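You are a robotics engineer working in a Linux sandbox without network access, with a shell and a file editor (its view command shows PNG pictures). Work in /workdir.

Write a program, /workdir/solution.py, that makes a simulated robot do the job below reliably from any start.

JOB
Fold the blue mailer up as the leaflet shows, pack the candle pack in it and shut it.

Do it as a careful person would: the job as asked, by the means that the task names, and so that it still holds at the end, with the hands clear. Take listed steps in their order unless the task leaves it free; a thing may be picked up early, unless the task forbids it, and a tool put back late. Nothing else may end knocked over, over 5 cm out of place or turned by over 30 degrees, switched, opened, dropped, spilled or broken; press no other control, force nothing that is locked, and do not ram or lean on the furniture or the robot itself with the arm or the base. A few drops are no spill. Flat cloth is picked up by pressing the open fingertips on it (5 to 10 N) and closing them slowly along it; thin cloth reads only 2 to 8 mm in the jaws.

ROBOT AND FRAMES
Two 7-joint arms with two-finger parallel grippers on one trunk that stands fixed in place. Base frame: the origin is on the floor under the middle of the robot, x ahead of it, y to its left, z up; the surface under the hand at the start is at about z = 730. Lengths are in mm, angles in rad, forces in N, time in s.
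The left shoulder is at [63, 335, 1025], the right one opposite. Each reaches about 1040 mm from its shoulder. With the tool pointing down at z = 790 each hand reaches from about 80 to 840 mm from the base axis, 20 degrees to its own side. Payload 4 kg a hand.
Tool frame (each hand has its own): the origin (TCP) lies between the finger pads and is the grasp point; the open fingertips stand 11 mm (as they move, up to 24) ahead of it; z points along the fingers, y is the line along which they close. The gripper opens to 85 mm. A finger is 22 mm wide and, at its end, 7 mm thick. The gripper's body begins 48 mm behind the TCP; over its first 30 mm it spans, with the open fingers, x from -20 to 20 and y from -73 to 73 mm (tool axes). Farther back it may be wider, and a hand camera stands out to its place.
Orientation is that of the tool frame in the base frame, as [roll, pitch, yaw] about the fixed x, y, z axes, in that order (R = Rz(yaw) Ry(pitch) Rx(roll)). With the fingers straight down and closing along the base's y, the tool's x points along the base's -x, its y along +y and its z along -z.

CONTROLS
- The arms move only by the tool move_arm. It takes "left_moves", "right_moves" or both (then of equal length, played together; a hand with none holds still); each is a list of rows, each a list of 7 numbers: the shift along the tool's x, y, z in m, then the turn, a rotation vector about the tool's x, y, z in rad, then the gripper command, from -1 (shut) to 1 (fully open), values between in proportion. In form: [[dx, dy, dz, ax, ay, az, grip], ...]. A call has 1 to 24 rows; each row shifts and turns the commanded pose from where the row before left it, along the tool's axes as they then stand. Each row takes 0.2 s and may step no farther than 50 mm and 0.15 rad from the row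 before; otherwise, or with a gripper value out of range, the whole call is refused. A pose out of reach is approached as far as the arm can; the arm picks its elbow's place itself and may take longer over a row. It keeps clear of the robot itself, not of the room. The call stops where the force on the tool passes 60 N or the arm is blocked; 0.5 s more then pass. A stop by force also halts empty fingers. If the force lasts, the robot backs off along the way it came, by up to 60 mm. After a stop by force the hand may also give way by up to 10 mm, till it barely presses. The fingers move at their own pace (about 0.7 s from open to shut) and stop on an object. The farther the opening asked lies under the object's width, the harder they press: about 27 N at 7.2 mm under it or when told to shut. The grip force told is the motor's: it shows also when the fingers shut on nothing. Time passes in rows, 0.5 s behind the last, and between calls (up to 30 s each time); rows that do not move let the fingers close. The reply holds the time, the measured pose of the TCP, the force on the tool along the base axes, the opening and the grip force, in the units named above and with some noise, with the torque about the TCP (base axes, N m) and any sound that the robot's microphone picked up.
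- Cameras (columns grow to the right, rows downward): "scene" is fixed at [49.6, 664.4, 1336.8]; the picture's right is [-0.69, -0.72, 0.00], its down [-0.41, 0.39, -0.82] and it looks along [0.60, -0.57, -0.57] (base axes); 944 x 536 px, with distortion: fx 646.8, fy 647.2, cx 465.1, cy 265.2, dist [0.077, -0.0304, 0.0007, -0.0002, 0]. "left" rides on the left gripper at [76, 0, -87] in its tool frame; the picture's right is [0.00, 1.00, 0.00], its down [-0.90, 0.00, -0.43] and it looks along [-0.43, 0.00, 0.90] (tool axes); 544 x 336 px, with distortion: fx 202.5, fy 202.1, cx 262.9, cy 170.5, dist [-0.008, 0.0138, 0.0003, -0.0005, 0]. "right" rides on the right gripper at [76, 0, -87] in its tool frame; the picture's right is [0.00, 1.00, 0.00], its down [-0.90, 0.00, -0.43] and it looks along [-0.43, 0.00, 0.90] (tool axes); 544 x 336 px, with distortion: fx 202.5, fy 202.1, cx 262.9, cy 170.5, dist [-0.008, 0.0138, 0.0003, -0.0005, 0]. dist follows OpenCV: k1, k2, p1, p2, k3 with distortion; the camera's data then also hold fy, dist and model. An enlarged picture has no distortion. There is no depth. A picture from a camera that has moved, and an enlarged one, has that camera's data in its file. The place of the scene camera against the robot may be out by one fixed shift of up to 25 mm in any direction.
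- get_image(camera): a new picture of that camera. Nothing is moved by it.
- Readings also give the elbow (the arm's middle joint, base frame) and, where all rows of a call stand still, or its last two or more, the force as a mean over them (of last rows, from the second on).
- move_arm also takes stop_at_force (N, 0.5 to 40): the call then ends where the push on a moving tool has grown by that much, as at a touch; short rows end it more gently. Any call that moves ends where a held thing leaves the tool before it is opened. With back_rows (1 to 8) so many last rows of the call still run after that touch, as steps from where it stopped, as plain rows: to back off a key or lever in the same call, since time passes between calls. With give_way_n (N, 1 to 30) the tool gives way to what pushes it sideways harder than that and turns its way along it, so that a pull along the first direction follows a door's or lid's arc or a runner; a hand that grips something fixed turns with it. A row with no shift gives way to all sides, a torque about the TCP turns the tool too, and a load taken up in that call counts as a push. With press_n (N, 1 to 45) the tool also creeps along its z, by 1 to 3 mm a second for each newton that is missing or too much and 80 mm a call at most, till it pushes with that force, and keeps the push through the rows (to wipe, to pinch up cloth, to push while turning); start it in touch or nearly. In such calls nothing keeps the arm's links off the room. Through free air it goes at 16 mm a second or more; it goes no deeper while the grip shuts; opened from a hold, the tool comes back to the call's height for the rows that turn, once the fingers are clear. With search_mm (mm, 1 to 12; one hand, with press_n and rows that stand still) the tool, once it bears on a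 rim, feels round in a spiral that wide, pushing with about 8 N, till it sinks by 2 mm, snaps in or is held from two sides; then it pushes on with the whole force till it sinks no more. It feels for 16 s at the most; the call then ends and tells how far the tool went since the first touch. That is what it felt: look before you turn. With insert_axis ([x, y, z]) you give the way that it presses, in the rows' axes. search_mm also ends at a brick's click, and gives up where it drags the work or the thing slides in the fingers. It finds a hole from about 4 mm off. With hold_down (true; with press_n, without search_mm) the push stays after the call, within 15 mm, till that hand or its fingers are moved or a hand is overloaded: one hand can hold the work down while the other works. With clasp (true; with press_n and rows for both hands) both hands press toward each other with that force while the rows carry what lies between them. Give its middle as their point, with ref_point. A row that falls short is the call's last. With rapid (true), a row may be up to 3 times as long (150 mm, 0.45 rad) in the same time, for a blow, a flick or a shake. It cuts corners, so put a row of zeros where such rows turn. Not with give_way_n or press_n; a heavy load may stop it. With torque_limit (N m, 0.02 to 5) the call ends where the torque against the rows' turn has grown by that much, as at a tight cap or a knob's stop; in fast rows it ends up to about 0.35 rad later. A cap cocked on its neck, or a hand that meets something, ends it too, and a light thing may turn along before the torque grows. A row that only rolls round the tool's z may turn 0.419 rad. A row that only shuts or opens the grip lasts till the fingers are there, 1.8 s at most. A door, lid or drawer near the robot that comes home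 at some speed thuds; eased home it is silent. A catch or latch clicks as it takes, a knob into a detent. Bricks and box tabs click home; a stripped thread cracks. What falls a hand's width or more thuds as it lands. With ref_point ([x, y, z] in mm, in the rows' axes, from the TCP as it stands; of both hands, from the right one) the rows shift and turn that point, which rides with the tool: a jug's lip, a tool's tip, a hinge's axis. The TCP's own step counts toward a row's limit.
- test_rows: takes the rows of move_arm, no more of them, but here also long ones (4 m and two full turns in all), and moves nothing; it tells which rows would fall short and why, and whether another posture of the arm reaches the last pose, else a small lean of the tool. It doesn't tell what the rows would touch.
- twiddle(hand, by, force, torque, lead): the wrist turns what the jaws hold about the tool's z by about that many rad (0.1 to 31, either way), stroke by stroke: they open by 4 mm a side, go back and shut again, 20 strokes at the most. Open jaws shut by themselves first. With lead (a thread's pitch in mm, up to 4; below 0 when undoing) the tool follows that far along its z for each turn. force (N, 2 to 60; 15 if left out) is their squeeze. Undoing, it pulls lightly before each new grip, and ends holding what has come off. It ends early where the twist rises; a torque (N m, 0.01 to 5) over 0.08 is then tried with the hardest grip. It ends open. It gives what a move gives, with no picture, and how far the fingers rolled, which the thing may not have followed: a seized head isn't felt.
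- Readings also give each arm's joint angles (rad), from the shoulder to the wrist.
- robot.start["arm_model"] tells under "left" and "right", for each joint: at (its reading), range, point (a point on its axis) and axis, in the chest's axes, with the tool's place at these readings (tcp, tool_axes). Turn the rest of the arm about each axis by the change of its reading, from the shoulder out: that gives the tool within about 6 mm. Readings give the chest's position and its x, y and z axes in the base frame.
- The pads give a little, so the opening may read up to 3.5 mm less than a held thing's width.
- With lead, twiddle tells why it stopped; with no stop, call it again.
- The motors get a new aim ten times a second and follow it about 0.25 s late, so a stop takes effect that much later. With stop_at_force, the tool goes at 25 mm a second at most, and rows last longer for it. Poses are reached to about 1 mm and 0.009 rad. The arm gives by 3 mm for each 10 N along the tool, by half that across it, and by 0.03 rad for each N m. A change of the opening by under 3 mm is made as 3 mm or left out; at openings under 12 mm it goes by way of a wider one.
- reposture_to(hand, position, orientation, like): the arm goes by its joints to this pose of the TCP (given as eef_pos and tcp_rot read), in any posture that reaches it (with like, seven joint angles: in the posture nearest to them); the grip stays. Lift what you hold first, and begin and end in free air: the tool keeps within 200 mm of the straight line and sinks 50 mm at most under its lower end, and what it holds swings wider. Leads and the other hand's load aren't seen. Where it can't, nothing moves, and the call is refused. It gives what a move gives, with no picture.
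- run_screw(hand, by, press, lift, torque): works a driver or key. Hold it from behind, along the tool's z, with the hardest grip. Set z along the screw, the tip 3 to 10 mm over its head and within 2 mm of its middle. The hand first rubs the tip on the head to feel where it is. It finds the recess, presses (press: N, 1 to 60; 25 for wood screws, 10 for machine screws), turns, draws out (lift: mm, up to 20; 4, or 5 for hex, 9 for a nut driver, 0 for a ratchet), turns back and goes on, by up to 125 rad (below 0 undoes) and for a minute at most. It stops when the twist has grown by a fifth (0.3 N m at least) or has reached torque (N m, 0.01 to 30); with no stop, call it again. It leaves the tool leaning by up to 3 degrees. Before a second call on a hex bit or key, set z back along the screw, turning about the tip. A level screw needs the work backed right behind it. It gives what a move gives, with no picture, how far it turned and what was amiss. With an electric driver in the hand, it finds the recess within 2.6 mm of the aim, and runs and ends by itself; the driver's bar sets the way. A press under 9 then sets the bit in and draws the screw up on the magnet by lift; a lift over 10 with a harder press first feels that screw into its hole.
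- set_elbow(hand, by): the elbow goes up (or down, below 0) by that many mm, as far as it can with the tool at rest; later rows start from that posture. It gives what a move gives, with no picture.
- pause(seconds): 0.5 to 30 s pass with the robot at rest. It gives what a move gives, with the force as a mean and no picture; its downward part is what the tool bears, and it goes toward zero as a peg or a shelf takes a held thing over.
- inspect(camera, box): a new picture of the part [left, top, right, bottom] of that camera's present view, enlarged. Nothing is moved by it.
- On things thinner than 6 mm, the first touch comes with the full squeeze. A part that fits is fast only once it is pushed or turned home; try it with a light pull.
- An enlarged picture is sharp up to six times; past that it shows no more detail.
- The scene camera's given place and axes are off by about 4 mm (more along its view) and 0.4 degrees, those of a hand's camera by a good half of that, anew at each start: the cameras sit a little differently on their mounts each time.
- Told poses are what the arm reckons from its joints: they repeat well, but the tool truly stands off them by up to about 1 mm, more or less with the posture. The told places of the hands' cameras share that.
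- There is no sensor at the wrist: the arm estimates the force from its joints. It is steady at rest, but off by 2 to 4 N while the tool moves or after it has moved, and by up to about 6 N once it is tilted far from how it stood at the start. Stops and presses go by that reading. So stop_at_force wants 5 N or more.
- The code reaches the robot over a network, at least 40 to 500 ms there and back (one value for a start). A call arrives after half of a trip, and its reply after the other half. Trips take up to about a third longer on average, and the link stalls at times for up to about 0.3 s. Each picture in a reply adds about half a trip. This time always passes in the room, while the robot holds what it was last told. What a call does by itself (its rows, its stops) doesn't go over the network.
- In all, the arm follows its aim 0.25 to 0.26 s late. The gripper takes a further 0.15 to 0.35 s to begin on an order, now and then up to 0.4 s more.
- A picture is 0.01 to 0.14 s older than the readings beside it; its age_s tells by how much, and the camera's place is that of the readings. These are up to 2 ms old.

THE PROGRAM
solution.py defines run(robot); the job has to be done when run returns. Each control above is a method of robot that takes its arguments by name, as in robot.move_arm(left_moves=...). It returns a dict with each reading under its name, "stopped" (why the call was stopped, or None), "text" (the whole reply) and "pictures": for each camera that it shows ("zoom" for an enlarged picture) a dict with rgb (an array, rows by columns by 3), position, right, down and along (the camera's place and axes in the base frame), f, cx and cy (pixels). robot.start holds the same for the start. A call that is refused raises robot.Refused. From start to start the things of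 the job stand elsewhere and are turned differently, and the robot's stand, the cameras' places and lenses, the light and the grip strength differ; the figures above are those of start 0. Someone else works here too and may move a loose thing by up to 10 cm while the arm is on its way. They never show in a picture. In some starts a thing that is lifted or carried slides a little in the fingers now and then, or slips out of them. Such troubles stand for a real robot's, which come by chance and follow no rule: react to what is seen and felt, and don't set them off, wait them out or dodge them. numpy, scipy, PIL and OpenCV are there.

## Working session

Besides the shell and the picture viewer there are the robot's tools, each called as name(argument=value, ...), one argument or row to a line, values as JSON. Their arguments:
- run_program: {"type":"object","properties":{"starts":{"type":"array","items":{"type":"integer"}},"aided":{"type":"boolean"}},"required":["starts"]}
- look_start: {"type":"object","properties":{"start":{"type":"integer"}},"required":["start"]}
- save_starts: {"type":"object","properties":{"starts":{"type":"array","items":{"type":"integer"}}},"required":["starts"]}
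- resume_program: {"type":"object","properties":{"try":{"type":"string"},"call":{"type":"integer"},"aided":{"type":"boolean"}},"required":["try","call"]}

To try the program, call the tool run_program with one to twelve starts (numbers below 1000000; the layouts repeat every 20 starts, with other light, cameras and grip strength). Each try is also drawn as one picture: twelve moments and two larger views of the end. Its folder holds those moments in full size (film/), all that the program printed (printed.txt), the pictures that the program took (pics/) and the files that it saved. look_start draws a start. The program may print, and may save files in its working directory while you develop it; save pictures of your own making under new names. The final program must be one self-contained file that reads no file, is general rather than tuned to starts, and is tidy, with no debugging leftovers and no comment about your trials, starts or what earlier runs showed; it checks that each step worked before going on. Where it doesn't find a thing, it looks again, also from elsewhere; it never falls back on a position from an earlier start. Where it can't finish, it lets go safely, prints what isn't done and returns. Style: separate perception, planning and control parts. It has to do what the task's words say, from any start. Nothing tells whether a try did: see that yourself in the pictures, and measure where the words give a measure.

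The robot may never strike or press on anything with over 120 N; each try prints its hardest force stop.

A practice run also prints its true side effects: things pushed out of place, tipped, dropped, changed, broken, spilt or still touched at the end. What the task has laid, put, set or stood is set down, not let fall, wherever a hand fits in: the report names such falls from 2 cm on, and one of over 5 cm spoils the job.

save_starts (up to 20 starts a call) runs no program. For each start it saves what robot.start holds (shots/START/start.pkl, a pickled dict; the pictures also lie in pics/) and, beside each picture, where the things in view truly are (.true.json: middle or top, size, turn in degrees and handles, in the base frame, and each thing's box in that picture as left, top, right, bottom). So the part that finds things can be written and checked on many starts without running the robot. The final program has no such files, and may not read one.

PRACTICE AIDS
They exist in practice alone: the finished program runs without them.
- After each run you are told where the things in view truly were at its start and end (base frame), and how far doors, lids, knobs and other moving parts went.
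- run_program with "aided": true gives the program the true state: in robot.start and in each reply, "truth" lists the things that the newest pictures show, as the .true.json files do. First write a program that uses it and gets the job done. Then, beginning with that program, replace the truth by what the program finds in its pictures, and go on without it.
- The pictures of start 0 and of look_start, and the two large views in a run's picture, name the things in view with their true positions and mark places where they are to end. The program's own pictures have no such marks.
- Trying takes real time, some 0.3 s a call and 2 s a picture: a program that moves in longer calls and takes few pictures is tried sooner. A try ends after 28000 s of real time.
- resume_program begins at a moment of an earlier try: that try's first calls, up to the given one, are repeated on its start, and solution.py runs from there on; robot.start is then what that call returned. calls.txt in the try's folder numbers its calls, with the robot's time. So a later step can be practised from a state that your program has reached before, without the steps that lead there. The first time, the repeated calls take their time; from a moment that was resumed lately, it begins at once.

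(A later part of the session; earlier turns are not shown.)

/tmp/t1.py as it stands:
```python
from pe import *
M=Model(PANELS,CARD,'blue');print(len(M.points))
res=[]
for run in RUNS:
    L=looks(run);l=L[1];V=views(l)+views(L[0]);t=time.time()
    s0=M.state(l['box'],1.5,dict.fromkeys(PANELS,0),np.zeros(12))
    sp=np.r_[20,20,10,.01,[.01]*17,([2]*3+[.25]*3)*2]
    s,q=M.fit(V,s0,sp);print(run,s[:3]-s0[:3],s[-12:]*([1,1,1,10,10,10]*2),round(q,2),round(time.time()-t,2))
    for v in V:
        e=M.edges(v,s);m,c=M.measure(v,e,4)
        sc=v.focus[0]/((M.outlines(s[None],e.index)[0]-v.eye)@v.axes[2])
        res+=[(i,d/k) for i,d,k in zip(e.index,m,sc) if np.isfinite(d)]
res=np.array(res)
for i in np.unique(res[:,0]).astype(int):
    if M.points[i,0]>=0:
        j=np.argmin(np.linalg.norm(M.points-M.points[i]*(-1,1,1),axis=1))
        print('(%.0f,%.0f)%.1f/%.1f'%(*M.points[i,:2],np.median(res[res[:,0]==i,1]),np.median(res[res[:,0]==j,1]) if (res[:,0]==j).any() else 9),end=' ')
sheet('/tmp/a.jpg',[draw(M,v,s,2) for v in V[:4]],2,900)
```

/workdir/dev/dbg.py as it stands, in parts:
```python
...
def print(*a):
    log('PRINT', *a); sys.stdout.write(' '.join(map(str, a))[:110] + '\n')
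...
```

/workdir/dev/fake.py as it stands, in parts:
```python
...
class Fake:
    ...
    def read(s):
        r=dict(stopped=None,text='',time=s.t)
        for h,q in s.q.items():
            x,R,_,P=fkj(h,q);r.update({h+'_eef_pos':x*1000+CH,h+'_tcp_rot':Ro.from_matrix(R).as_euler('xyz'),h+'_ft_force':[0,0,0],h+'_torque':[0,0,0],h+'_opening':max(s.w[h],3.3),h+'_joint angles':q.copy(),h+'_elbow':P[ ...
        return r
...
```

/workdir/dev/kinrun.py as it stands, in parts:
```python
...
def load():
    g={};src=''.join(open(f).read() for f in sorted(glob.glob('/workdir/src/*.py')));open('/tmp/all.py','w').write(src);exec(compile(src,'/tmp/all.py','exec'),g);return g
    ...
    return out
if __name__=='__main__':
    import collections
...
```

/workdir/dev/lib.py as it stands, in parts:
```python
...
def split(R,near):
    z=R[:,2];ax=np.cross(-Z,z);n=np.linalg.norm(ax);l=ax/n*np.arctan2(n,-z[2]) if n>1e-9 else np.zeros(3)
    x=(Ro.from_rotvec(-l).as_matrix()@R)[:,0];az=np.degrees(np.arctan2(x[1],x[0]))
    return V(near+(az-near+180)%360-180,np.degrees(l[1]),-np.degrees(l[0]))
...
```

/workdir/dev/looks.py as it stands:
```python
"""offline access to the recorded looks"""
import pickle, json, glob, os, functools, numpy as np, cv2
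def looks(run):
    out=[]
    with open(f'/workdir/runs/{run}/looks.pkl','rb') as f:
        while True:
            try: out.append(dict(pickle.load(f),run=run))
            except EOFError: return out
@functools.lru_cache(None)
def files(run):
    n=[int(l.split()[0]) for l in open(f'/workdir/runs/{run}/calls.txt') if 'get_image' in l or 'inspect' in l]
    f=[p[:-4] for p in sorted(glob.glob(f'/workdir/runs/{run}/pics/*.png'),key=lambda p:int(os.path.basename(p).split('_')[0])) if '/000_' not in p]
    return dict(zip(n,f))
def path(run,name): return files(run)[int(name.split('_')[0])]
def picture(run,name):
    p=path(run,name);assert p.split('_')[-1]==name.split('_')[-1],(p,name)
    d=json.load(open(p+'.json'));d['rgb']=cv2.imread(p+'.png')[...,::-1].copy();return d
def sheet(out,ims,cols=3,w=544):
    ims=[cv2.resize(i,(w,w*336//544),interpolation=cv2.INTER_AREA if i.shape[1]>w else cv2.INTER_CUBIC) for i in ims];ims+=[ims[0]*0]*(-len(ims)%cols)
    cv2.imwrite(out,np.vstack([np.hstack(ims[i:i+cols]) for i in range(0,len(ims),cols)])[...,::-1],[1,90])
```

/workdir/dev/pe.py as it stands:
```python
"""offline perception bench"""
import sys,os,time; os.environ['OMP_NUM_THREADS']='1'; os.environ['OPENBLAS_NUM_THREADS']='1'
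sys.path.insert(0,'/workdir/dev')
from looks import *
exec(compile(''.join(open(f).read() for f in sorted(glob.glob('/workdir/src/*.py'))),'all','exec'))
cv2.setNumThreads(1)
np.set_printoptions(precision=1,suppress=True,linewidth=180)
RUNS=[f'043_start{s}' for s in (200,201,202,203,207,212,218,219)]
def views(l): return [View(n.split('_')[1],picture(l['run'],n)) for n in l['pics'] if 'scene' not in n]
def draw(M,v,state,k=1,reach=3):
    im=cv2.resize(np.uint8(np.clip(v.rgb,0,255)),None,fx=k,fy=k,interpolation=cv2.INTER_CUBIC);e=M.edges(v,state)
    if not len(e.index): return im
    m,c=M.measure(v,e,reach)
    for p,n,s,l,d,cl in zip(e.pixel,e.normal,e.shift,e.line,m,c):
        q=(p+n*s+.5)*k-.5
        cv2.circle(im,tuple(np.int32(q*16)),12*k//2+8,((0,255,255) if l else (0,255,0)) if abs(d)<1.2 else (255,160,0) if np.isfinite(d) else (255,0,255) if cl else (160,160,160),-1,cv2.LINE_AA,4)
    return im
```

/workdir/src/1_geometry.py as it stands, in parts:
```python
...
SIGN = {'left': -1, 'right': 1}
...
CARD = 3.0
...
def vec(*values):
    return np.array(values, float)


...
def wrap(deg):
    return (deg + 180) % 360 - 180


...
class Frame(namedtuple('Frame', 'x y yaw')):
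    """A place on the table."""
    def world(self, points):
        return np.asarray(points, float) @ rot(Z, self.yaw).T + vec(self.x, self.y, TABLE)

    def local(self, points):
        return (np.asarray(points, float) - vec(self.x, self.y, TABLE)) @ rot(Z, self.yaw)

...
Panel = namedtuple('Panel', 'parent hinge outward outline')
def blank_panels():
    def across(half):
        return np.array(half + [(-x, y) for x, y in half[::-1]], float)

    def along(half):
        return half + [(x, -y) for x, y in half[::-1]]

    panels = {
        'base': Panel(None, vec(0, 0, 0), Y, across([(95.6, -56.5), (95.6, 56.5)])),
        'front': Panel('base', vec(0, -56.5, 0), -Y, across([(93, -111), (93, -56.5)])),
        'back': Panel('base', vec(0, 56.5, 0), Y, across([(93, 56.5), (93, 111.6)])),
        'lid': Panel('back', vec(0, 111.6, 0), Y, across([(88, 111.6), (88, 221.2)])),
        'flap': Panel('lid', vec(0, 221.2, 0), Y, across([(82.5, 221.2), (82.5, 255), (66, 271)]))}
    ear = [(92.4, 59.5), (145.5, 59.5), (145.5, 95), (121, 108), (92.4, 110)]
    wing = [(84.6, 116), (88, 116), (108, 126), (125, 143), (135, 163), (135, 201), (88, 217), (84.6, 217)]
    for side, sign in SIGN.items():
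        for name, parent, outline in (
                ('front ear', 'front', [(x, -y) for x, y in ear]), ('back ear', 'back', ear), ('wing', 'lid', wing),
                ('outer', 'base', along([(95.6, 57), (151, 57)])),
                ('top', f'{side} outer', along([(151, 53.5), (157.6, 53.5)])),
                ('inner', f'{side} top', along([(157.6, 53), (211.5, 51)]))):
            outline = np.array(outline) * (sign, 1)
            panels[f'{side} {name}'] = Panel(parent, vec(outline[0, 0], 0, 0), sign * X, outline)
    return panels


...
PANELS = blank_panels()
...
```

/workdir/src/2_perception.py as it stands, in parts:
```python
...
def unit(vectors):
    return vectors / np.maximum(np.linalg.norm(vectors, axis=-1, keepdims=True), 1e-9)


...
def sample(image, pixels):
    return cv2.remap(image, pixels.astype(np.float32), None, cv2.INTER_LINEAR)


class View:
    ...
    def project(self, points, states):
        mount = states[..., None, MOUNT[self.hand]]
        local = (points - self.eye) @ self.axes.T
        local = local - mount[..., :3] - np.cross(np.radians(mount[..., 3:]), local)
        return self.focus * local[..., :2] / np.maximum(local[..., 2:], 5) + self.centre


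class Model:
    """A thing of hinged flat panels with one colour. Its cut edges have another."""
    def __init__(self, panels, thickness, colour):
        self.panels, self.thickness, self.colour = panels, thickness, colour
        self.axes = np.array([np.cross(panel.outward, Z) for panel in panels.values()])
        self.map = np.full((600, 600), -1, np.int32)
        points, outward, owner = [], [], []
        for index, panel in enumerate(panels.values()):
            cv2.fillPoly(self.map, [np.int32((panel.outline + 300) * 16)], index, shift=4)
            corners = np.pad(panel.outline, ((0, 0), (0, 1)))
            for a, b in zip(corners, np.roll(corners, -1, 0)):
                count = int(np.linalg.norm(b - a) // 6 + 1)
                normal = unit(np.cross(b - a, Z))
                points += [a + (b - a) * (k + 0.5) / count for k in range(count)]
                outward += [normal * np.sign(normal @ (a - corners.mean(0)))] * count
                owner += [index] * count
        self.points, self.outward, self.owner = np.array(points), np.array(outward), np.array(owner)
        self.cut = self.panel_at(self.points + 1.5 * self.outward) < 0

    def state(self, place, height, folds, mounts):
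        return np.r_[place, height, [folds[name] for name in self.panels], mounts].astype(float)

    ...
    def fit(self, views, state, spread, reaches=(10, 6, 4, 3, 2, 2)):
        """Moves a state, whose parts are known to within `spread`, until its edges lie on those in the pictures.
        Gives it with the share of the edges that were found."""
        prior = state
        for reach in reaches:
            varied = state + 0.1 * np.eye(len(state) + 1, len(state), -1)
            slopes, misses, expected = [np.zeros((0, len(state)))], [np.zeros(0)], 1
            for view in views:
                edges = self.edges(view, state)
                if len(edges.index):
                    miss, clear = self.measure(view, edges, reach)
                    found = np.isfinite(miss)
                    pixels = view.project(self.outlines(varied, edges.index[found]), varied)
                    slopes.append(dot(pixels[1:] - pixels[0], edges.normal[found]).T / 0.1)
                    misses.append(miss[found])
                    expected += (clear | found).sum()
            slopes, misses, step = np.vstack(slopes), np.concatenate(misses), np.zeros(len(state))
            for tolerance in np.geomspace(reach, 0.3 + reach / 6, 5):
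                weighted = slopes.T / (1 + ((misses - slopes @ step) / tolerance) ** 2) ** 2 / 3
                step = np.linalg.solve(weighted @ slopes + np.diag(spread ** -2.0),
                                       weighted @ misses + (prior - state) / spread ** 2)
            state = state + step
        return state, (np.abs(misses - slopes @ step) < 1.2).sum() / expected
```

View /tmp/a.jpg

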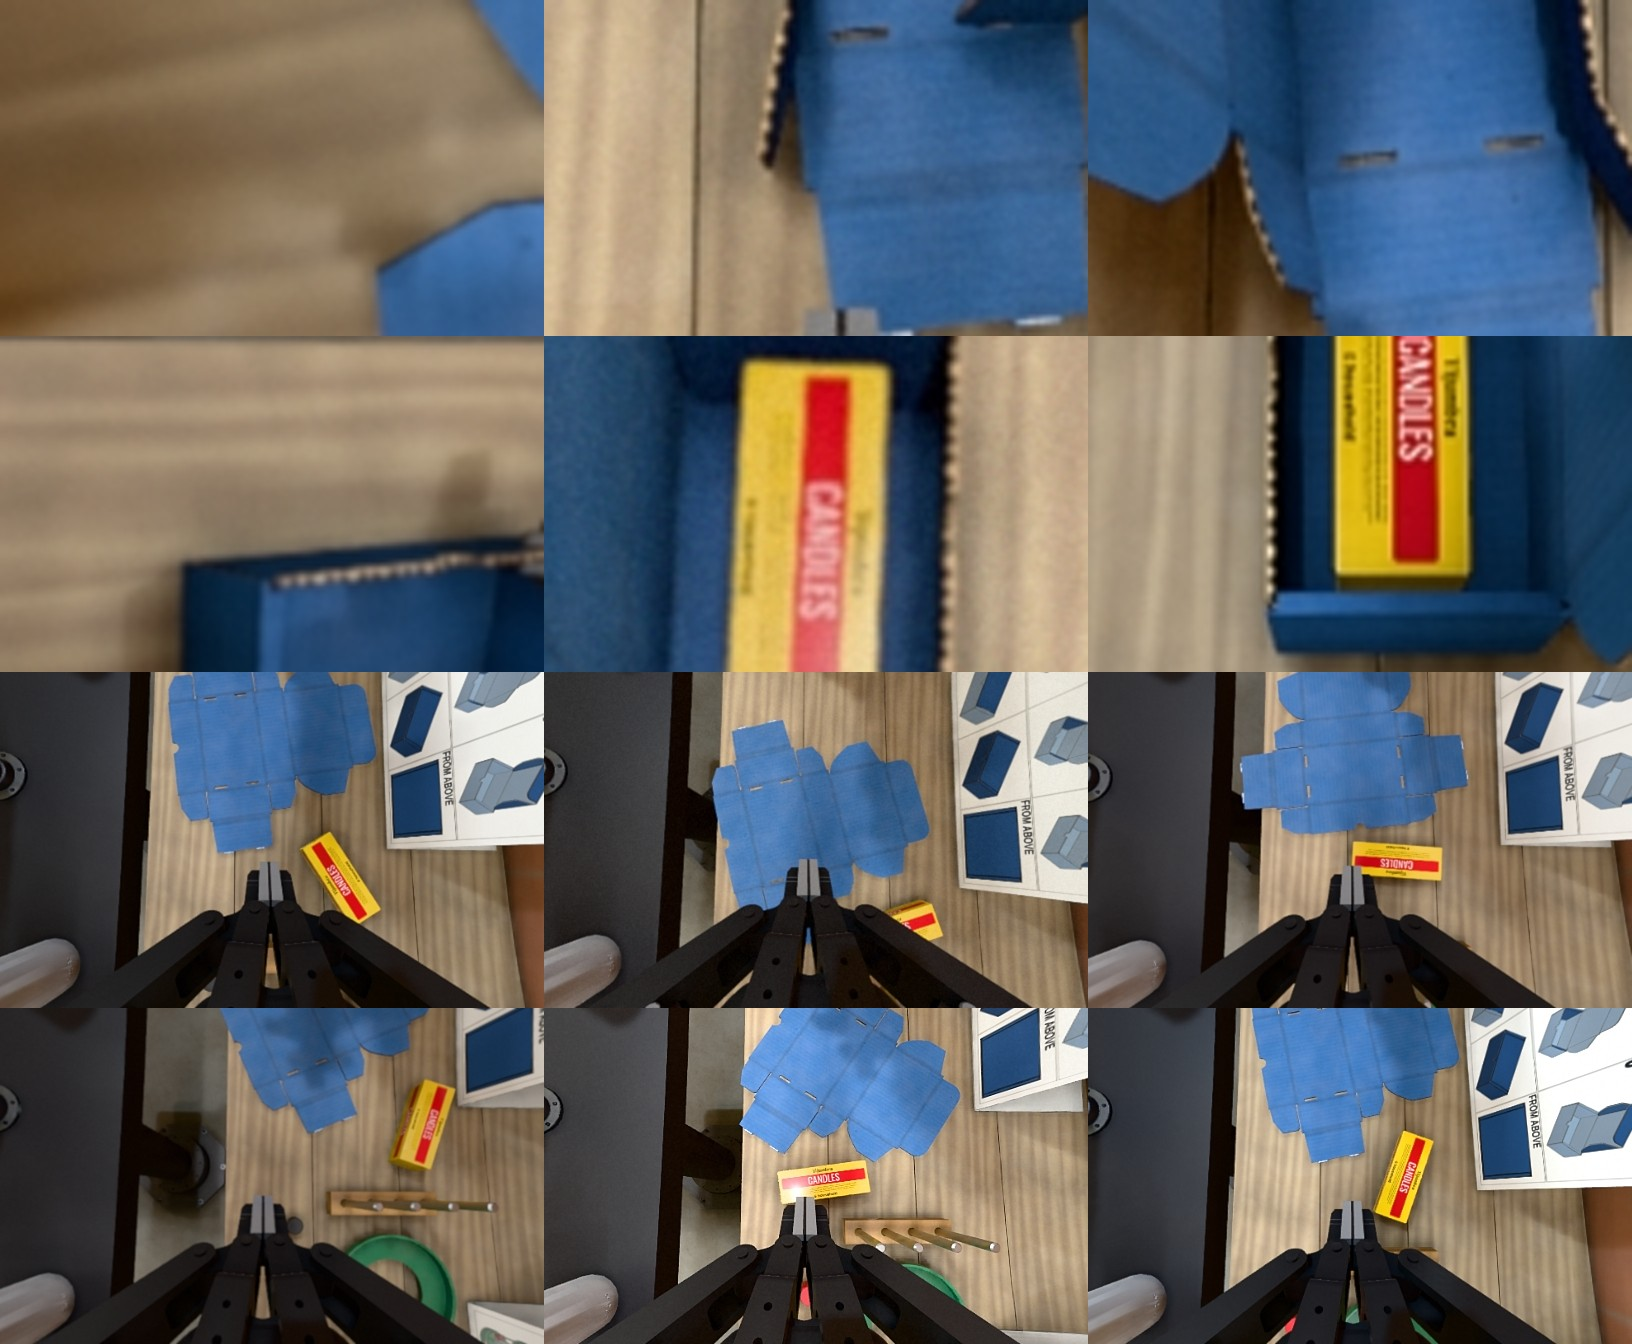

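```bash
cd /workdir && cp /tmp/t1.py dev/p1.py && python3 dev/p1.py
```

```text
979
043_start200 [-0.7  0.8  0.1] [-0.9  1.3 -2.6  2.4 -1.1 -0.7 -0.5  2.1 -0.3 -2.1  0.4 -0.7] 0.79 0.31
043_start201 [-0.5 -0.4  0.1] [ 1.8 -1.   1.6  1.3  0.4 -0.7 -2.8  1.5  1.1  0.1 -1.7  0.5] 0.79 0.38
043_start202 [ 0.2 -0.7 -0. ] [ 0.6  0.1  0.6 -1.5 -0.5  1.6 -0.1  2.2 -3.3 -1.1  2.3 -1.1] 0.78 0.35
043_start203 [ 0.3 -0.5  0.2] [ 1.9  0.3 -0.8 -0.4 -0.4  1.3 -0.2 -0.6  0.   1.7  0.8 -0. ] 0.75 0.39
043_start207 [-0.2 -0.4  0.1] [-0.7  0.3 -3.1 -0.1 -2.3  3.2  0.5  2.8 -0.3 -0.2  1.5 -0.7] 0.8 0.38
043_start212 [-0.5  0.4  0. ] [ 1.1  0.4 -3.6  0.8 -0.8 -2.3  0.5  1.2  0.  -2.4  2.9 -0.2] 0.78 0.37
043_start218 [-0.3 -0.4 -0. ] [ 2.1 -1.4  3.3  2.  -0.3  0.3 -0.5 -0.6 -2.4 -0.2  0.9  0. ] 0.79 0.34
043_start219 [-0.  -0.6 -0. ] [-1.  -0.7 -2.6 -0.2 -2.6 -0.4  0.2  0.9 -2.3  1.3 -0.3 -0.7] 0.77 0.33
(93,-108)-0.3/0.5 (93,-59)-2.1/9.0 (3,-111)-7.6/-7.4 (9,-111)-5.5/-6.0 (15,-111)0.2/0.0 (20,-111)0.3/0.1 (26,-111)0.3/0.1 (32,-111)0.3/0.1 (38,-111)0.3/0.2 (44,-111)0.4/0.3 (49,-111)0.4/0.4 (55,-111)0.4/0.4 (61,-111)0.4/0.4 (67,-111)0.3/0.3 (73,-111)0.3/0.3 (78,-111)0.3/0.3 (84,-111)0.3/0.4 (90,-111)0.1/0.1 (93,59)-0.0/-0.3 (93,109)0.2/0.4 (90,112)-0.1/-0.0 (88,114)-1.2/-1.1 (88,120)8.1/8.3 (88,213)4.2/4.4 (88,218)-1.9/-2.3 (85,221)-0.1/-0.9 (82,224)-1.0/-1.2 (82,230)-2.1/-2.5 (82,235)-2.1/-2.4 (82,241)-2.0/-2.4 (82,247)-1.9/-2.5 (82,252)-2.3/-3.0 (80,257)-2.1/-2.7 (76,261)-0.1/-0.6 (72,265)0.3/0.2 (68,269)-0.5/-0.5 (63,271)-1.0/-0.8 (57,271)-0.1/-0.1 (52,271)0.0/0.0 (46,271)0.1/0.1 (40,271)0.1/0.1 (34,271)0.0/0.1 (29,271)0.1/0.0 (23,271)0.1/0.1 (17,271)0.1/-0.0 (11,271)0.0/-0.0 (6,271)-0.1/-0.0 (0,271)-0.0/-0.0 (146,-62)-1.4/-1.5 (146,-68)-0.3/-0.4 (146,-74)-0.3/-0.4 (146,-80)-0.3/-0.4 (146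,-86)-0.2/-0.4 (146,-92)-0.6/-0.8 (143,-96)-1.5/-1.7 (138,-99)-1.2/-1.3 (133,-102)-1.2/-1.2 (128,-104)-0.9/-1.0 (123,-107)-0.9/-0.9 (118,-108)-0.5/-0.6 (112,-109)-0.5/-0.5 (107,-109)-0.5/-0.6 (101,-109)-0.6/-0.6 (95,-110)-0.2/-0.1 (92,-107)0.7/0.6 (146,62)-1.4/-1.5 (146,68)-0.2/-0.4 (146,74)-0.1/-0.2 (146,80)-0.2/-0.3 (146,86)-0.2/-0.3 (146,92)-0.4/-0.4 (143,96)-0.9/-1.2 (138,99)-0.6/-0.8 (133,102)-0.5/-0.6 (128,104)-0.4/-0.4 (123,107)-0.3/-0.4 (118,108)0.1/0.0 (112,109)0.1/0.1 (107,109)0.1/0.1 (101,109)0.0/0.0 (95,110)0.1/0.1 (90,117)0.7/0.2 (96,120)1.5/1.4 (100,122)1.4/1.2 (106,125)0.3/0.1 (110,128)-0.7/-0.8 (113,131)-1.0/-1.1 (116,134)-1.6/-1.6 (120,138)-2.2/-2.4 (123,141)-3.2/-3.4 (126,146)-3.5/-3.7 (129,150)-3.3/-3.4 (131,156)-3.1/-3.3 (134,160)-3.4/-3.7 (135,166)-4.1/-4.3 (135,171)-4.0/-4.2 (135,177)-3.9/-4.2 (135,182)-4.0/-4.2 (135,187)-3.9/-4.2 (135,193)-3.9/-4.3 (135,198)-4.3/-4.5 (132,202)-3.3/-2.8 (127,204)-2.9/-3.1 (122,205)-2.8/-2.8 (117,207)-2.6/-2.6 (112,209)-2.5/-2.5 (106,211)-2.5/-2.5 (101,213)-2.3/-2.4 (96,214)-2.3/-2.4 (91,216)-2.2/-2.3 (86,217)-3.0/-2.9 (85,214)2.6/3.0 (85,119)8.6/9.0 (148,57)1.1/1.2 (151,54)0.2/0.2 (151,-54)0.8/0.8 (148,-57)0.2/0.3 (153,54)2.7/2.4 (156,54)1.0/0.9 (156,-54)0.0/0.0 (153,-54)1.7/1.7 (151,-51)5.6/2.4 (161,53)1.1/1.2 (167,53)1.0/1.1 (173,52)1.0/0.9 (179,52)0.8/0.9 (185,52)0.6/0.8 (191,52)0.5/0.7 (197,52)0.5/0.6 (203,51)0.3/0.5 (209,51)0.1/0.3 (212,48)-0.5/-0.4 (212,42)-0.0/0.0 (212,37)1.4/1.4 (212,31)1.5/1.4 (212,26)1.4/1.5 (212,20)0.7/0.7 (212,14)-0.3/-0.2 (212,8)-0.4/-0.3 (212,3)-0.4/-0.2 (212,-3)-0.4/-0.3 (212,-8)-0.4/-0.4 (212,-14)-0.3/-0.2 (212,-20)0.8/0.7 (212,-26)1.3/1.4 (212,-31)1.4/1.3 (212,-37)1.3/1.4 (212,-42)0.1/-0.0 (212,-48)-0.5/-0.2 (209,-51)-0.3/-0.4 (203,-51)-0.2/-0.3 (197,-52)-0.2/-0.2 (191,-52)-0.1/-0.1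 (185,-52)-0.0/-0.1 (179,-52)0.2/0.1 (173,-52)0.2/0.1 (167,-53)0.2/0.2 (161,-53)0.2/0.3 
```

```bash
cd /workdir && cat > dev/p2.py <<'E'
from pe import *
M=Model(PANELS,CARD,'blue');K=4
xs=np.arange(0,225*K)/K;ys=np.arange(280*K,-120*K,-1)/K;acc=0;W=0
for run in RUNS:
    L=looks(run);l=L[1];V=views(l)+views(L[0])
    s0=M.state(l['box'],1.5,dict.fromkeys(PANELS,0),np.zeros(12))
    s,q=M.fit(V,s0,np.r_[20,20,10,.01,[.01]*17,([2]*3+[.25]*3)*2])
    for v in V+views(L[5]):
        for m in (1,-1):
            P=Frame(*s[:3]).world(np.stack(np.broadcast_arrays(m*xs[None],ys[:,None],3.),-1))
            px=v.project(P.reshape(-1,3),s).reshape(*P.shape[:2],2);im=sample(v.rgb,px)
            w=cv2.erode(np.float32(im.max(2)>70),np.ones((21,21)))/((P-v.eye)@v.axes[2]).clip(50)**3;acc=acc+im*w[...,None];W=W+w
im=np.uint8(acc/W[...,None].clip(1e-12)).copy()
for p in PANELS.values(): cv2.polylines(im,[np.int32(np.c_[p.outline[:,0]*K,(280-p.outline[:,1])*K]*16)],True,(255,0,0),1,cv2.LINE_AA,4)
for x in range(0,225,10): cv2.line(im,(x*K,0),(x*K,8),(0,0,0))
cv2.imwrite('/tmp/a.png',im[...,::-1])
t=(im[...,2].astype(float)-im[...,0]);c=max(cv2.findContours(np.uint8(t>25),cv2.RETR_EXTERNAL,cv2.CHAIN_APPROX_NONE)[0],key=len)
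a=cv2.approxPolyDP(c,1.6,True)[:,0];print([(x/K,280-y/K) for x,y in a.tolist()])
E
python3 dev/p2.py
```

```text
[(0.0, 56.0), (0.0, -56.25), (95.25, -56.0), (95.25, 56.0)]
```

View /tmp/a.png

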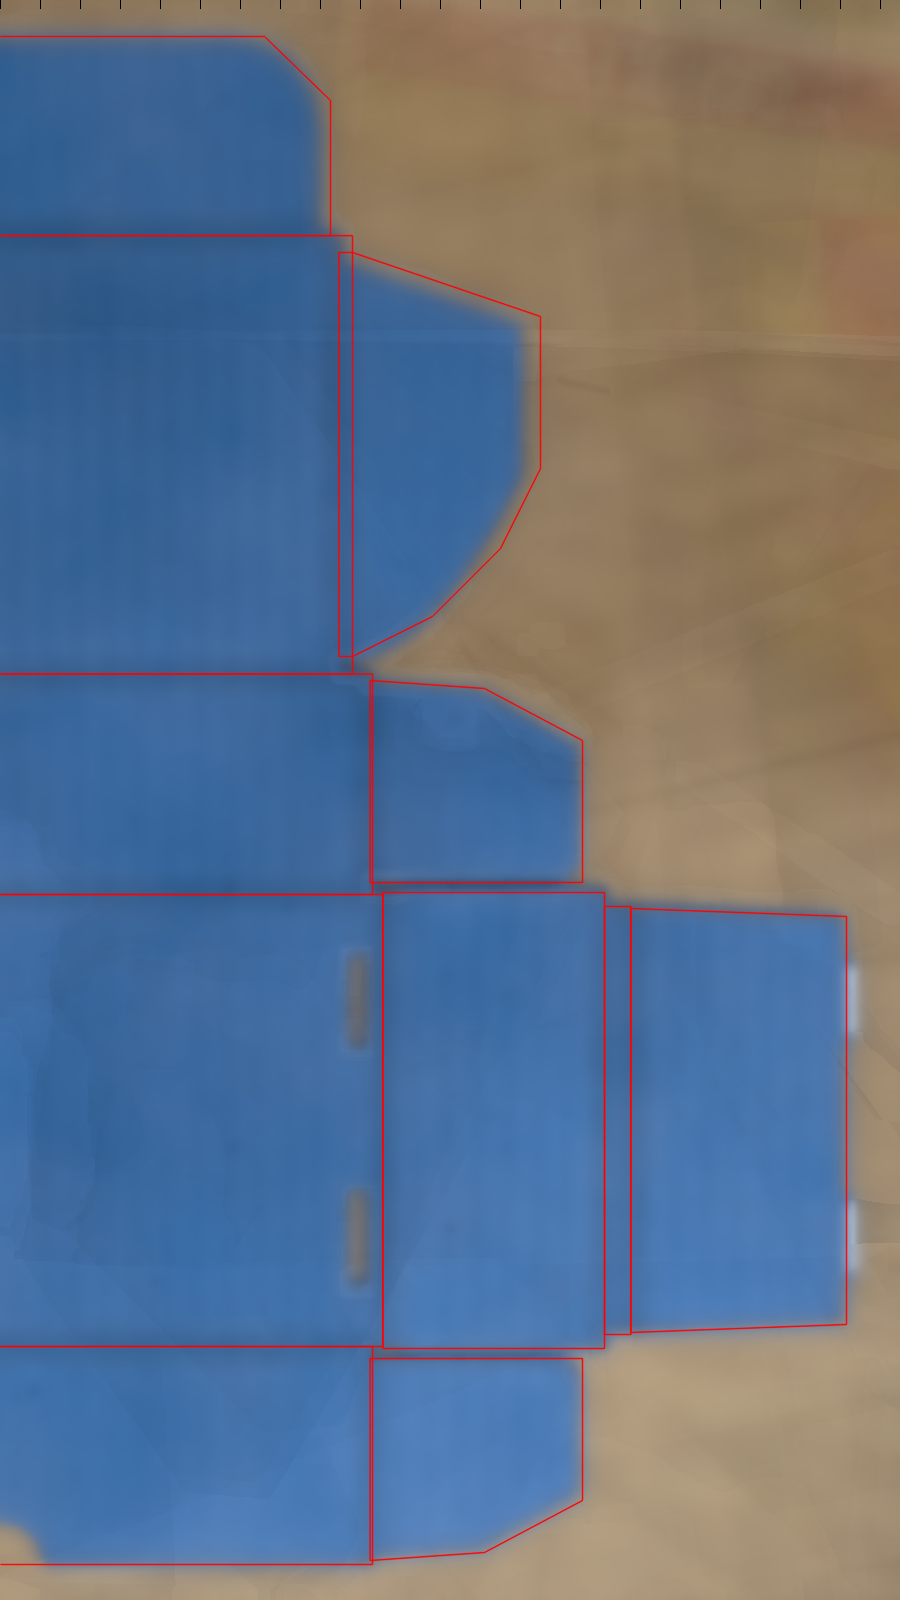

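```bash
cd /workdir && python3 - <<'E'
s=open('src/1_geometry.py').read()
a=s.index("        'front': Panel("); b=s.index("    for side, sign in SIGN.items():")
s=s[:a]+"""        'front': Panel('base', vec(0, -56.5, 0), -Y, across([(4, -101.5), (11, -111.3), (92.4, -111.3), (92.4, -56.5)])),
        'back': Panel('base', vec(0, 56.5, 0), Y, across([(92.4, 56.5), (92.4, 111.6)])),
        'lid': Panel('back', vec(0, 111.6, 0), Y, across([(84.6, 111.6), (84.6, 221.2)])),
        'flap': Panel('lid', vec(0, 221.2, 0), Y, across([(80.3, 221.2), (80.3, 253), (74, 264), (63, 271)]))}
    ear = [(92.4, 59.5), (145.2, 59.5), (145.2, 93.8), (121, 107.5), (92.4, 109.8)]
    wing = [(84.6, 114), (99, 120), (112, 130), (122, 144), (130.9, 163), (130.9, 199), (84.6, 215.6)]
    inner = [(157.6, 53.6), (211.2, 51), (211.2, 38), (212.7, 38), (212.7, 21), (211.2, 21)]
"""+s[b:]
s=s.replace("along([(95.6, 57), (151, 57)])","along([(95.6, 57.3), (151, 57.3)])").replace("along([(151, 53.5), (157.6, 53.5)])","along([(151, 54.2), (157.6, 54.2)])").replace("along([(157.6, 53), (211.5, 51)])","along(inner)")
open('src/1_geometry.py','w').write(s)
s=open('src/2_perception.py').read()
s=s.replace("""                normal = unit(np.cross(b - a, Z))
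""","").replace("[normal * np.sign(normal @ (a - corners.mean(0)))] * count","[sense * unit(np.cross(b - a, Z))] * count").replace("""            for a, b in zip(corners""","""            sense = np.sign(cv2.contourArea(np.float32(panel.outline), oriented=True))
            for a, b in zip(corners""")
open('src/2_perception.py','w').write(s)
E
python3 dev/p1.py | cut -c1-2600
cat > dev/p3.py <<'E'
from pe import *
import multiprocessing as mp
M=Model(PANELS,CARD,'blue');N=list(PANELS)
def one(run):
    L=looks(run);l=L[1];V=views(l)+views(L[0])
    s,q=M.fit(V,M.state(l['box'],1.5,dict.fromkeys(PANELS,0),np.zeros(12)),np.r_[20,20,10,.01,[.01]*17,([2]*3+[.25]*3)*2]);mo=s[-12:];out=[]
    for i,l in enumerate(L):
        if l['kind']!='mailer': continue
        s0=M.state(l['expected'][0],1.5,l['expected'][1],mo);V=views(l)
        sp=np.r_[5,5,3,.3,[.3 if n=='base' else 1 if abs(l['expected'][1][n])<1 else 5 for n in N],([.4]*3+[.05]*3)*2]
        s,q=M.fit(V,s0,sp);T=Frame(*l['box']);e=np.r_[T.local((*s[:2],0))[:2],wrap(s[2]-T.yaw)]
        out.append((l['at'],run[-3:],i,e,q,{n:s[4+N.index(n)]-v for n,v in l['folds'].items()},s))
    return out
if __name__=='__main__':
    with mp.Pool(2) as p: R=sum(p.map(one,RUNS),[])
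    pickle.dump(R,open('/tmp/R.pkl','wb'))
    for at in dict.fromkeys(r[0] for r in R):
        Q=[r for r in R if r[0]==at];E=np.array([r[3] for r in Q]);F={}
        for r in Q:
            for n,v in r[5].items():
                if abs(v)>max(4,abs(F.get(n,0))): F[n]=v
        print(f'{at:18s}',len(Q),'mean',E.mean(0),'max',np.abs(E).max(0),'q %.2f %.2f'%(np.median([r[4] for r in Q]),min(r[4] for r in Q)),' '.join(f"{''.join(w[0] for w in n.split()) if ' ' in n else n}{v:+.0f}" for n,v in F.items()))
E
time python3 dev/p3.py
```

```text
992
043_start200 [-0.3  0.7  0.1] [-1.5  0.9 -2.5  2.  -0.5 -1.4 -0.1  1.9 -0.1 -2.6 -0.2 -0.3] 0.94 0.34
043_start201 [-0.3 -0.4  0.1] [ 1.4 -1.4  1.9  0.8  0.9 -0.8 -3.1  1.1  1.3 -0.5 -1.5  0.9] 0.95 0.34
043_start202 [ 0.4 -0.6  0. ] [ 0.5 -0.5  0.8 -2.1 -0.2  1.6 -0.5  2.  -3.1 -1.4  2.7 -1. ] 0.95 0.37
043_start203 [ 0.3 -0.2 -0.1] [ 2.7 -0.3 -0.8 -1.1 -1.6  2.6  0.3 -0.8  0.2  1.8 -0.2  2.2] 0.96 0.4
043_start207 [ 0.1 -0.4  0.1] [-1.   0.4 -2.8  0.4 -2.   3.8  0.4  2.6 -0.1 -0.4  1.6 -0.9] 0.95 0.28
043_start212 [-0.1  0.1  0. ] [ 1.  -0.1 -3.5  0.3 -0.9 -3.1  1.1  1.1  0.4 -2.6  2.2 -0.1] 0.96 0.3
043_start218 [-0.1 -0.4 -0.1] [ 1.7 -1.5  3.7  1.8  0.1  0.3 -0.4 -1.1 -2.4 -0.8  0.8  0.3] 0.95 0.36
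043_start219 [-0.  -0.3 -0.1] [-0.7 -0.7 -2.4 -0.3 -3.  -0.4  0.3  0.2 -2.4  0.7 -0.6  0.1] 0.94 0.34
(5,-103)-0.6/-0.7 (8,-106)-1.3/-1.4 (10,-110)-1.0/-1.2 (14,-111)0.0/-0.2 (20,-111)0.2/0.0 (26,-111)0.1/0.0 (31,-111)0.1/0.0 (37,-111)0.1/0.1 (43,-111)0.2/0.2 (49,-111)0.2/0.3 (55,-111)0.2/0.3 (60,-111)0.2/0.3 (66,-111)0.2/0.2 (72,-111)0.2/0.2 (78,-111)0.2/0.2 (84,-111)0.1/0.2 (89,-111)-0.0/0.1 (92,-109)-0.2/0.4 (92,-59)-1.6/9.0 (2,-102)-0.2/-0.3 (92,59)0.2/0.0 (92,109)0.8/0.3 (85,114)0.5/1.0 (85,213)3.6/5.5 (85,218)1.1/1.0 (82,221)0.7/0.7 (80,224)0.7/0.7 (80,229)-0.2/-0.2 (80,234)-0.1/-0.2 (80,240)-0.1/-0.2 (80,245)-0.1/-0.1 (80,250)-0.4/-0.4 (79,255)-0.6/-0.6 (77,258)-0.1/0.0 (75,262)-0.1/-0.1 (72,265)-0.2/-0.2 (68,268)-0.0/-0.0 (65,270)-0.6/-0.6 (60,271)-0.9/-0.7 (54,271)-0.3/-0.4 (49,271)-0.3/-0.3 (43,271)-0.3/-0.3 (37,271)-0.4/-0.3 (32,271)-0.3/-0.3 (26,271)-0.3/-0.3 (20,271)-0.3/-0.4 (14,271)-0.3/-0.4 (9,271)-0.4/-0.3 (3,271)-0.4/-0.4 (77,221)0.6/2.1 (145,-62)-1.3/-1.4 (145,-68)-0.2/-0.3 (145,-74)-0.1/-0.2 (145,-80)-0.1/-0.3 (145,-85)-0.0/-0.3 (145,-91)-0.2/-0.5 (143,-95)-0.3/-0.5 (138,-98)-0.2/-0.2 (133,-101)-0.3/-0.2 (128,-103)-0.2/-0.3 (123,-106)-0.3/-0.3 (118,-108)-0.0/0.0 (112,-108)-0.0/0.0 (107,-109)-0.2/-0.1 (101,-109)-0.2/-0.2 (95,-110)0.1/0.2 (92,-107)0.6/7.4 (145,62)-1.3/-1.3 (145,68)-0.1/-0.1 (145,74)-0.1/-0.1 (145,80)-0.1/-0.1 (145,85)-0.1/-0.1 (145,91)-0.2/-0.2 (143,95)-0.2/-0.3 (138,98)-0.0/-0.1 (133,101)-0.0/-0.0 (128,103)-0.1/-0.1 (123,106)-0.1/-0.2 (118,108)0.2/0.2 (112,108)0.3/0.3 (107,109)0.1/0.1 (101,109)0.1/0.0 (95,110)-0.0/-0.0 (92,117)0.3/0.1 (97,119)0.7/0.5 (101,122)0.6/0.5 (106,125)0.4/0.4 (110,128)-0.2/-0.1 (114,132)-0.7/-0.7 (117,137)-0.5/-0.4 (120,142)-0.6/-0.5 (123,146)-0.4/-0.4 (125,151)-0.0/0.0 (128,156)0.3/0.3 (130,161)0.3/0.3 (131,166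)-0.3/-0.3 (131,171)-0.2/-0.2 (131,176)-0.2/-0.2 (131,181)-0.2/-0.1 (131,186)-0.2/-0.1 (131,191)-0.2/-0.1 (131,196)-0.3/-0.3 (128,200)-0.3/-0.3 (123,202)-0.1/-0.1 (118,204)-0.1/-0.1 (113,205)-0.0/-0.0 (108,207)-0.1/0.0 (103,209)-0.1/-0.1 (97,211)-0.1/-0.2 (92,213)-0.2/-0.1 (87,215)0.2/0.3 (85,213)4.7/5.3 (85,117)7.7/4.3 (148,57)0.5/0.5 (151,54)-0.1/0.1 (151,-54)0.0/-0.1 (148,-57)0.1/0.2 (143,-57)-0.8/-1.3 (153,54)1.6/1.6 (156,54)-0.0/0.0 (158,-51)2.5/-2.7 (156,-54)-0.5/-0.5 (153,-54)1.0/1.0 (151,-51)4.5/1.9 (161,53)0.3/0.3 (167,53)0.3/0.3 (172,53)0.3/0.3 (178,53)0.2/0.3 (184,52)0.2/0.3 (190,52)0.2/0.2 (196,52)0.1/0.2 (202,51)0.1/0.1 (208,51)-0.0/0.1 (211,49)-0.4/-0.0 (211,44)-0.2/-0.1 (211,40)0.7/0.8 (212,38)3.5/3.5 (213,35)0.1/0.0 (213,30)0.1/0.1 (213,24)-0.1/0.1 (212,21)2.7/2.5 (211,18)0.4/0.4 (211,13)-0.2/-0.1 (211,8)-0.3/-0.2 (211,3)-0.3/-0.1 (211,-3)-0.3/-0.1 (211,-8)-0.3/-0.2 (211,
slide_blank:648    8 mean [ 0.3 -0.1  0. ] max [0.7 0.4 0.1] q 0.96 0.96 
take_ear:676       8 mean [ 0.3 -0.2 -0. ] max [0.8 0.6 0.2] q 0.86 0.83 
take_ear:678       8 mean [ 0.4 -0.1 -0. ] max [1.  0.7 0.2] q 0.87 0.81 
slide_blank:660    8 mean [ 0.2  0.2 -0. ] max [0.6 0.6 0.1] q 0.88 0.79 
take_ear:669       8 mean [ 0.3  0.2 -0. ] max [0.8 0.6 0.2] q 0.81 0.76 
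raise_back:701     8 mean [ 0.2 -0.1 -0. ] max [0.7 0.7 0.1] q 0.91 0.89 
raise_front:708    10 mean [ 0.   0.3 -0. ] max [0.5 1.2 0.1] q 0.90 0.67 
raise_front:712    10 mean [-0.3 -0.   0. ] max [1.3 1.1 0.1] q 0.85 0.60 front-58
raise_front:716    10 mean [ 0.2 -0.4 -0.1] max [1.  0.9 0.2] q 0.87 0.84 
turn_ears:736      36 mean [ 0.3  2.5 -0. ] max [1.7 5.1 1. ] q 0.70 0.64 lfe-8 rfe-8
turn_ears:744      15 mean [ 0.2  3.3 -0. ] max [1.9 4.6 1.2] q 0.73 0.66 rfe-7 lfe-6
hold_front:606     26 mean [ 0.4  2.  -0.2] max [1.6 5.1 1. ] q 0.79 0.69 front-4 rfe-4
hold_front:608     26 mean [0.2 3.3 0. ] max [1.4 5.9 0.4] q 0.73 0.57 front-5 rfe+5
roll_side:751      14 mean [ 0.2  2.5 -0. ] max [1.4 3.8 0.8] q 0.71 0.55 lfe-4
roll_side:758      14 mean [ 0.2  2.8 -0.1] max [1.9 5.2 0.5] q 0.68 0.54 ri+6 front-4 lt+7 li-11 rt-4
roll_side:763      14 mean [ 0.2  2.4 -0. ] max [2.7 3.5 0.6] q 0.73 0.69 li+4 rt+7 ri-6
put_pack:818       7 mean [0.3 1.1 0. ] max [0.8 3.6 0.3] q 0.85 0.75 
put_pack:825       7 mean [1.2 0.7 0. ] max [1.6 1.2 0.4] q 0.74 0.68 
put_pack:832       7 mean [ 0.5 -0.1  0.1] max [1.  1.2 0.2] q 0.87 0.77 
crease_flap:859    7 mean [-0.5  2.2 -0.1] max [1.8 4.6 0.5] q 0.73 0.64 front-4
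shut_lid:876       10 mean [0.1 0.1 0. ] max [0.6 1.1 0.6] q 0.80 0.71 flap-7 lid+20
enter_wings:890    7 mean [0.2 0.7 0.1] max [5.1 3.8 0.3] q 0.73 0.67 lo+6 ro-5 lfe-6
enter_flap:909     7 mean [-0.2  2.2 -0.1] max [1.3 7.1 0.3] q 0.75 0.73 front-6 back+7 lid-7
shut_lid:883       7 mean [-0.3  0.8 -0.1] max [1.7 1.3 0.3] q 0.94 0.60 flap+31
regrip_front:624   2 mean [ 0.1  2.5 -0. ] max [0.5 2.6 0.2] q 0.76 0.76 
real	0m23.636s
user	0m41.507s
sys	0m0.985s
```

```bash
cd /workdir && cat > dev/p4.py <<'E'
from pe import *
M=Model(PANELS,CARD,'blue');N=list(PANELS);R=pickle.load(open('/tmp/R.pkl','rb'));ims=[]
for a in sys.argv[2:]:
    run,i,c,*box=a.split(',');r=[r for r in R if r[1]==run and r[2]==int(i)][0];l=looks('043_start'+run)[int(i)];s=r[6].copy();print(r[0],r[3],r[4],dict(zip(N,s[4:-12].round())),l['folds'])
    if sys.argv[1]=='true': s=M.state(l['box'],1.5,{**l['expected'][1],**l['folds']},s[-12:])
    im=draw(M,views(l)[int(c)],s,3,5);x,y=map(int,box);ims.append(im[3*y:3*(y+168),3*x:3*(x+272)])
sheet('/tmp/a.jpg',ims,2,816)
E
python3 dev/p4.py true 200,17,0,100,0 200,17,1,160,60 200,14,1,160,0 200,21,0,80,60 | cut -c1-60
```

```text
hold_front:608 [-0.9  2.8 -0. ] 0.7148014440433214 {'base': 
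hold_front:608 [-0.9  2.8 -0. ] 0.7148014440433214 {'base': 
turn_ears:736 [-1.4  2.  -0.2] 0.7671232876712328 {'base': n
roll_side:751 [0.5 2.8 0.5] 0.5900216919739696 {'base': np.f
```

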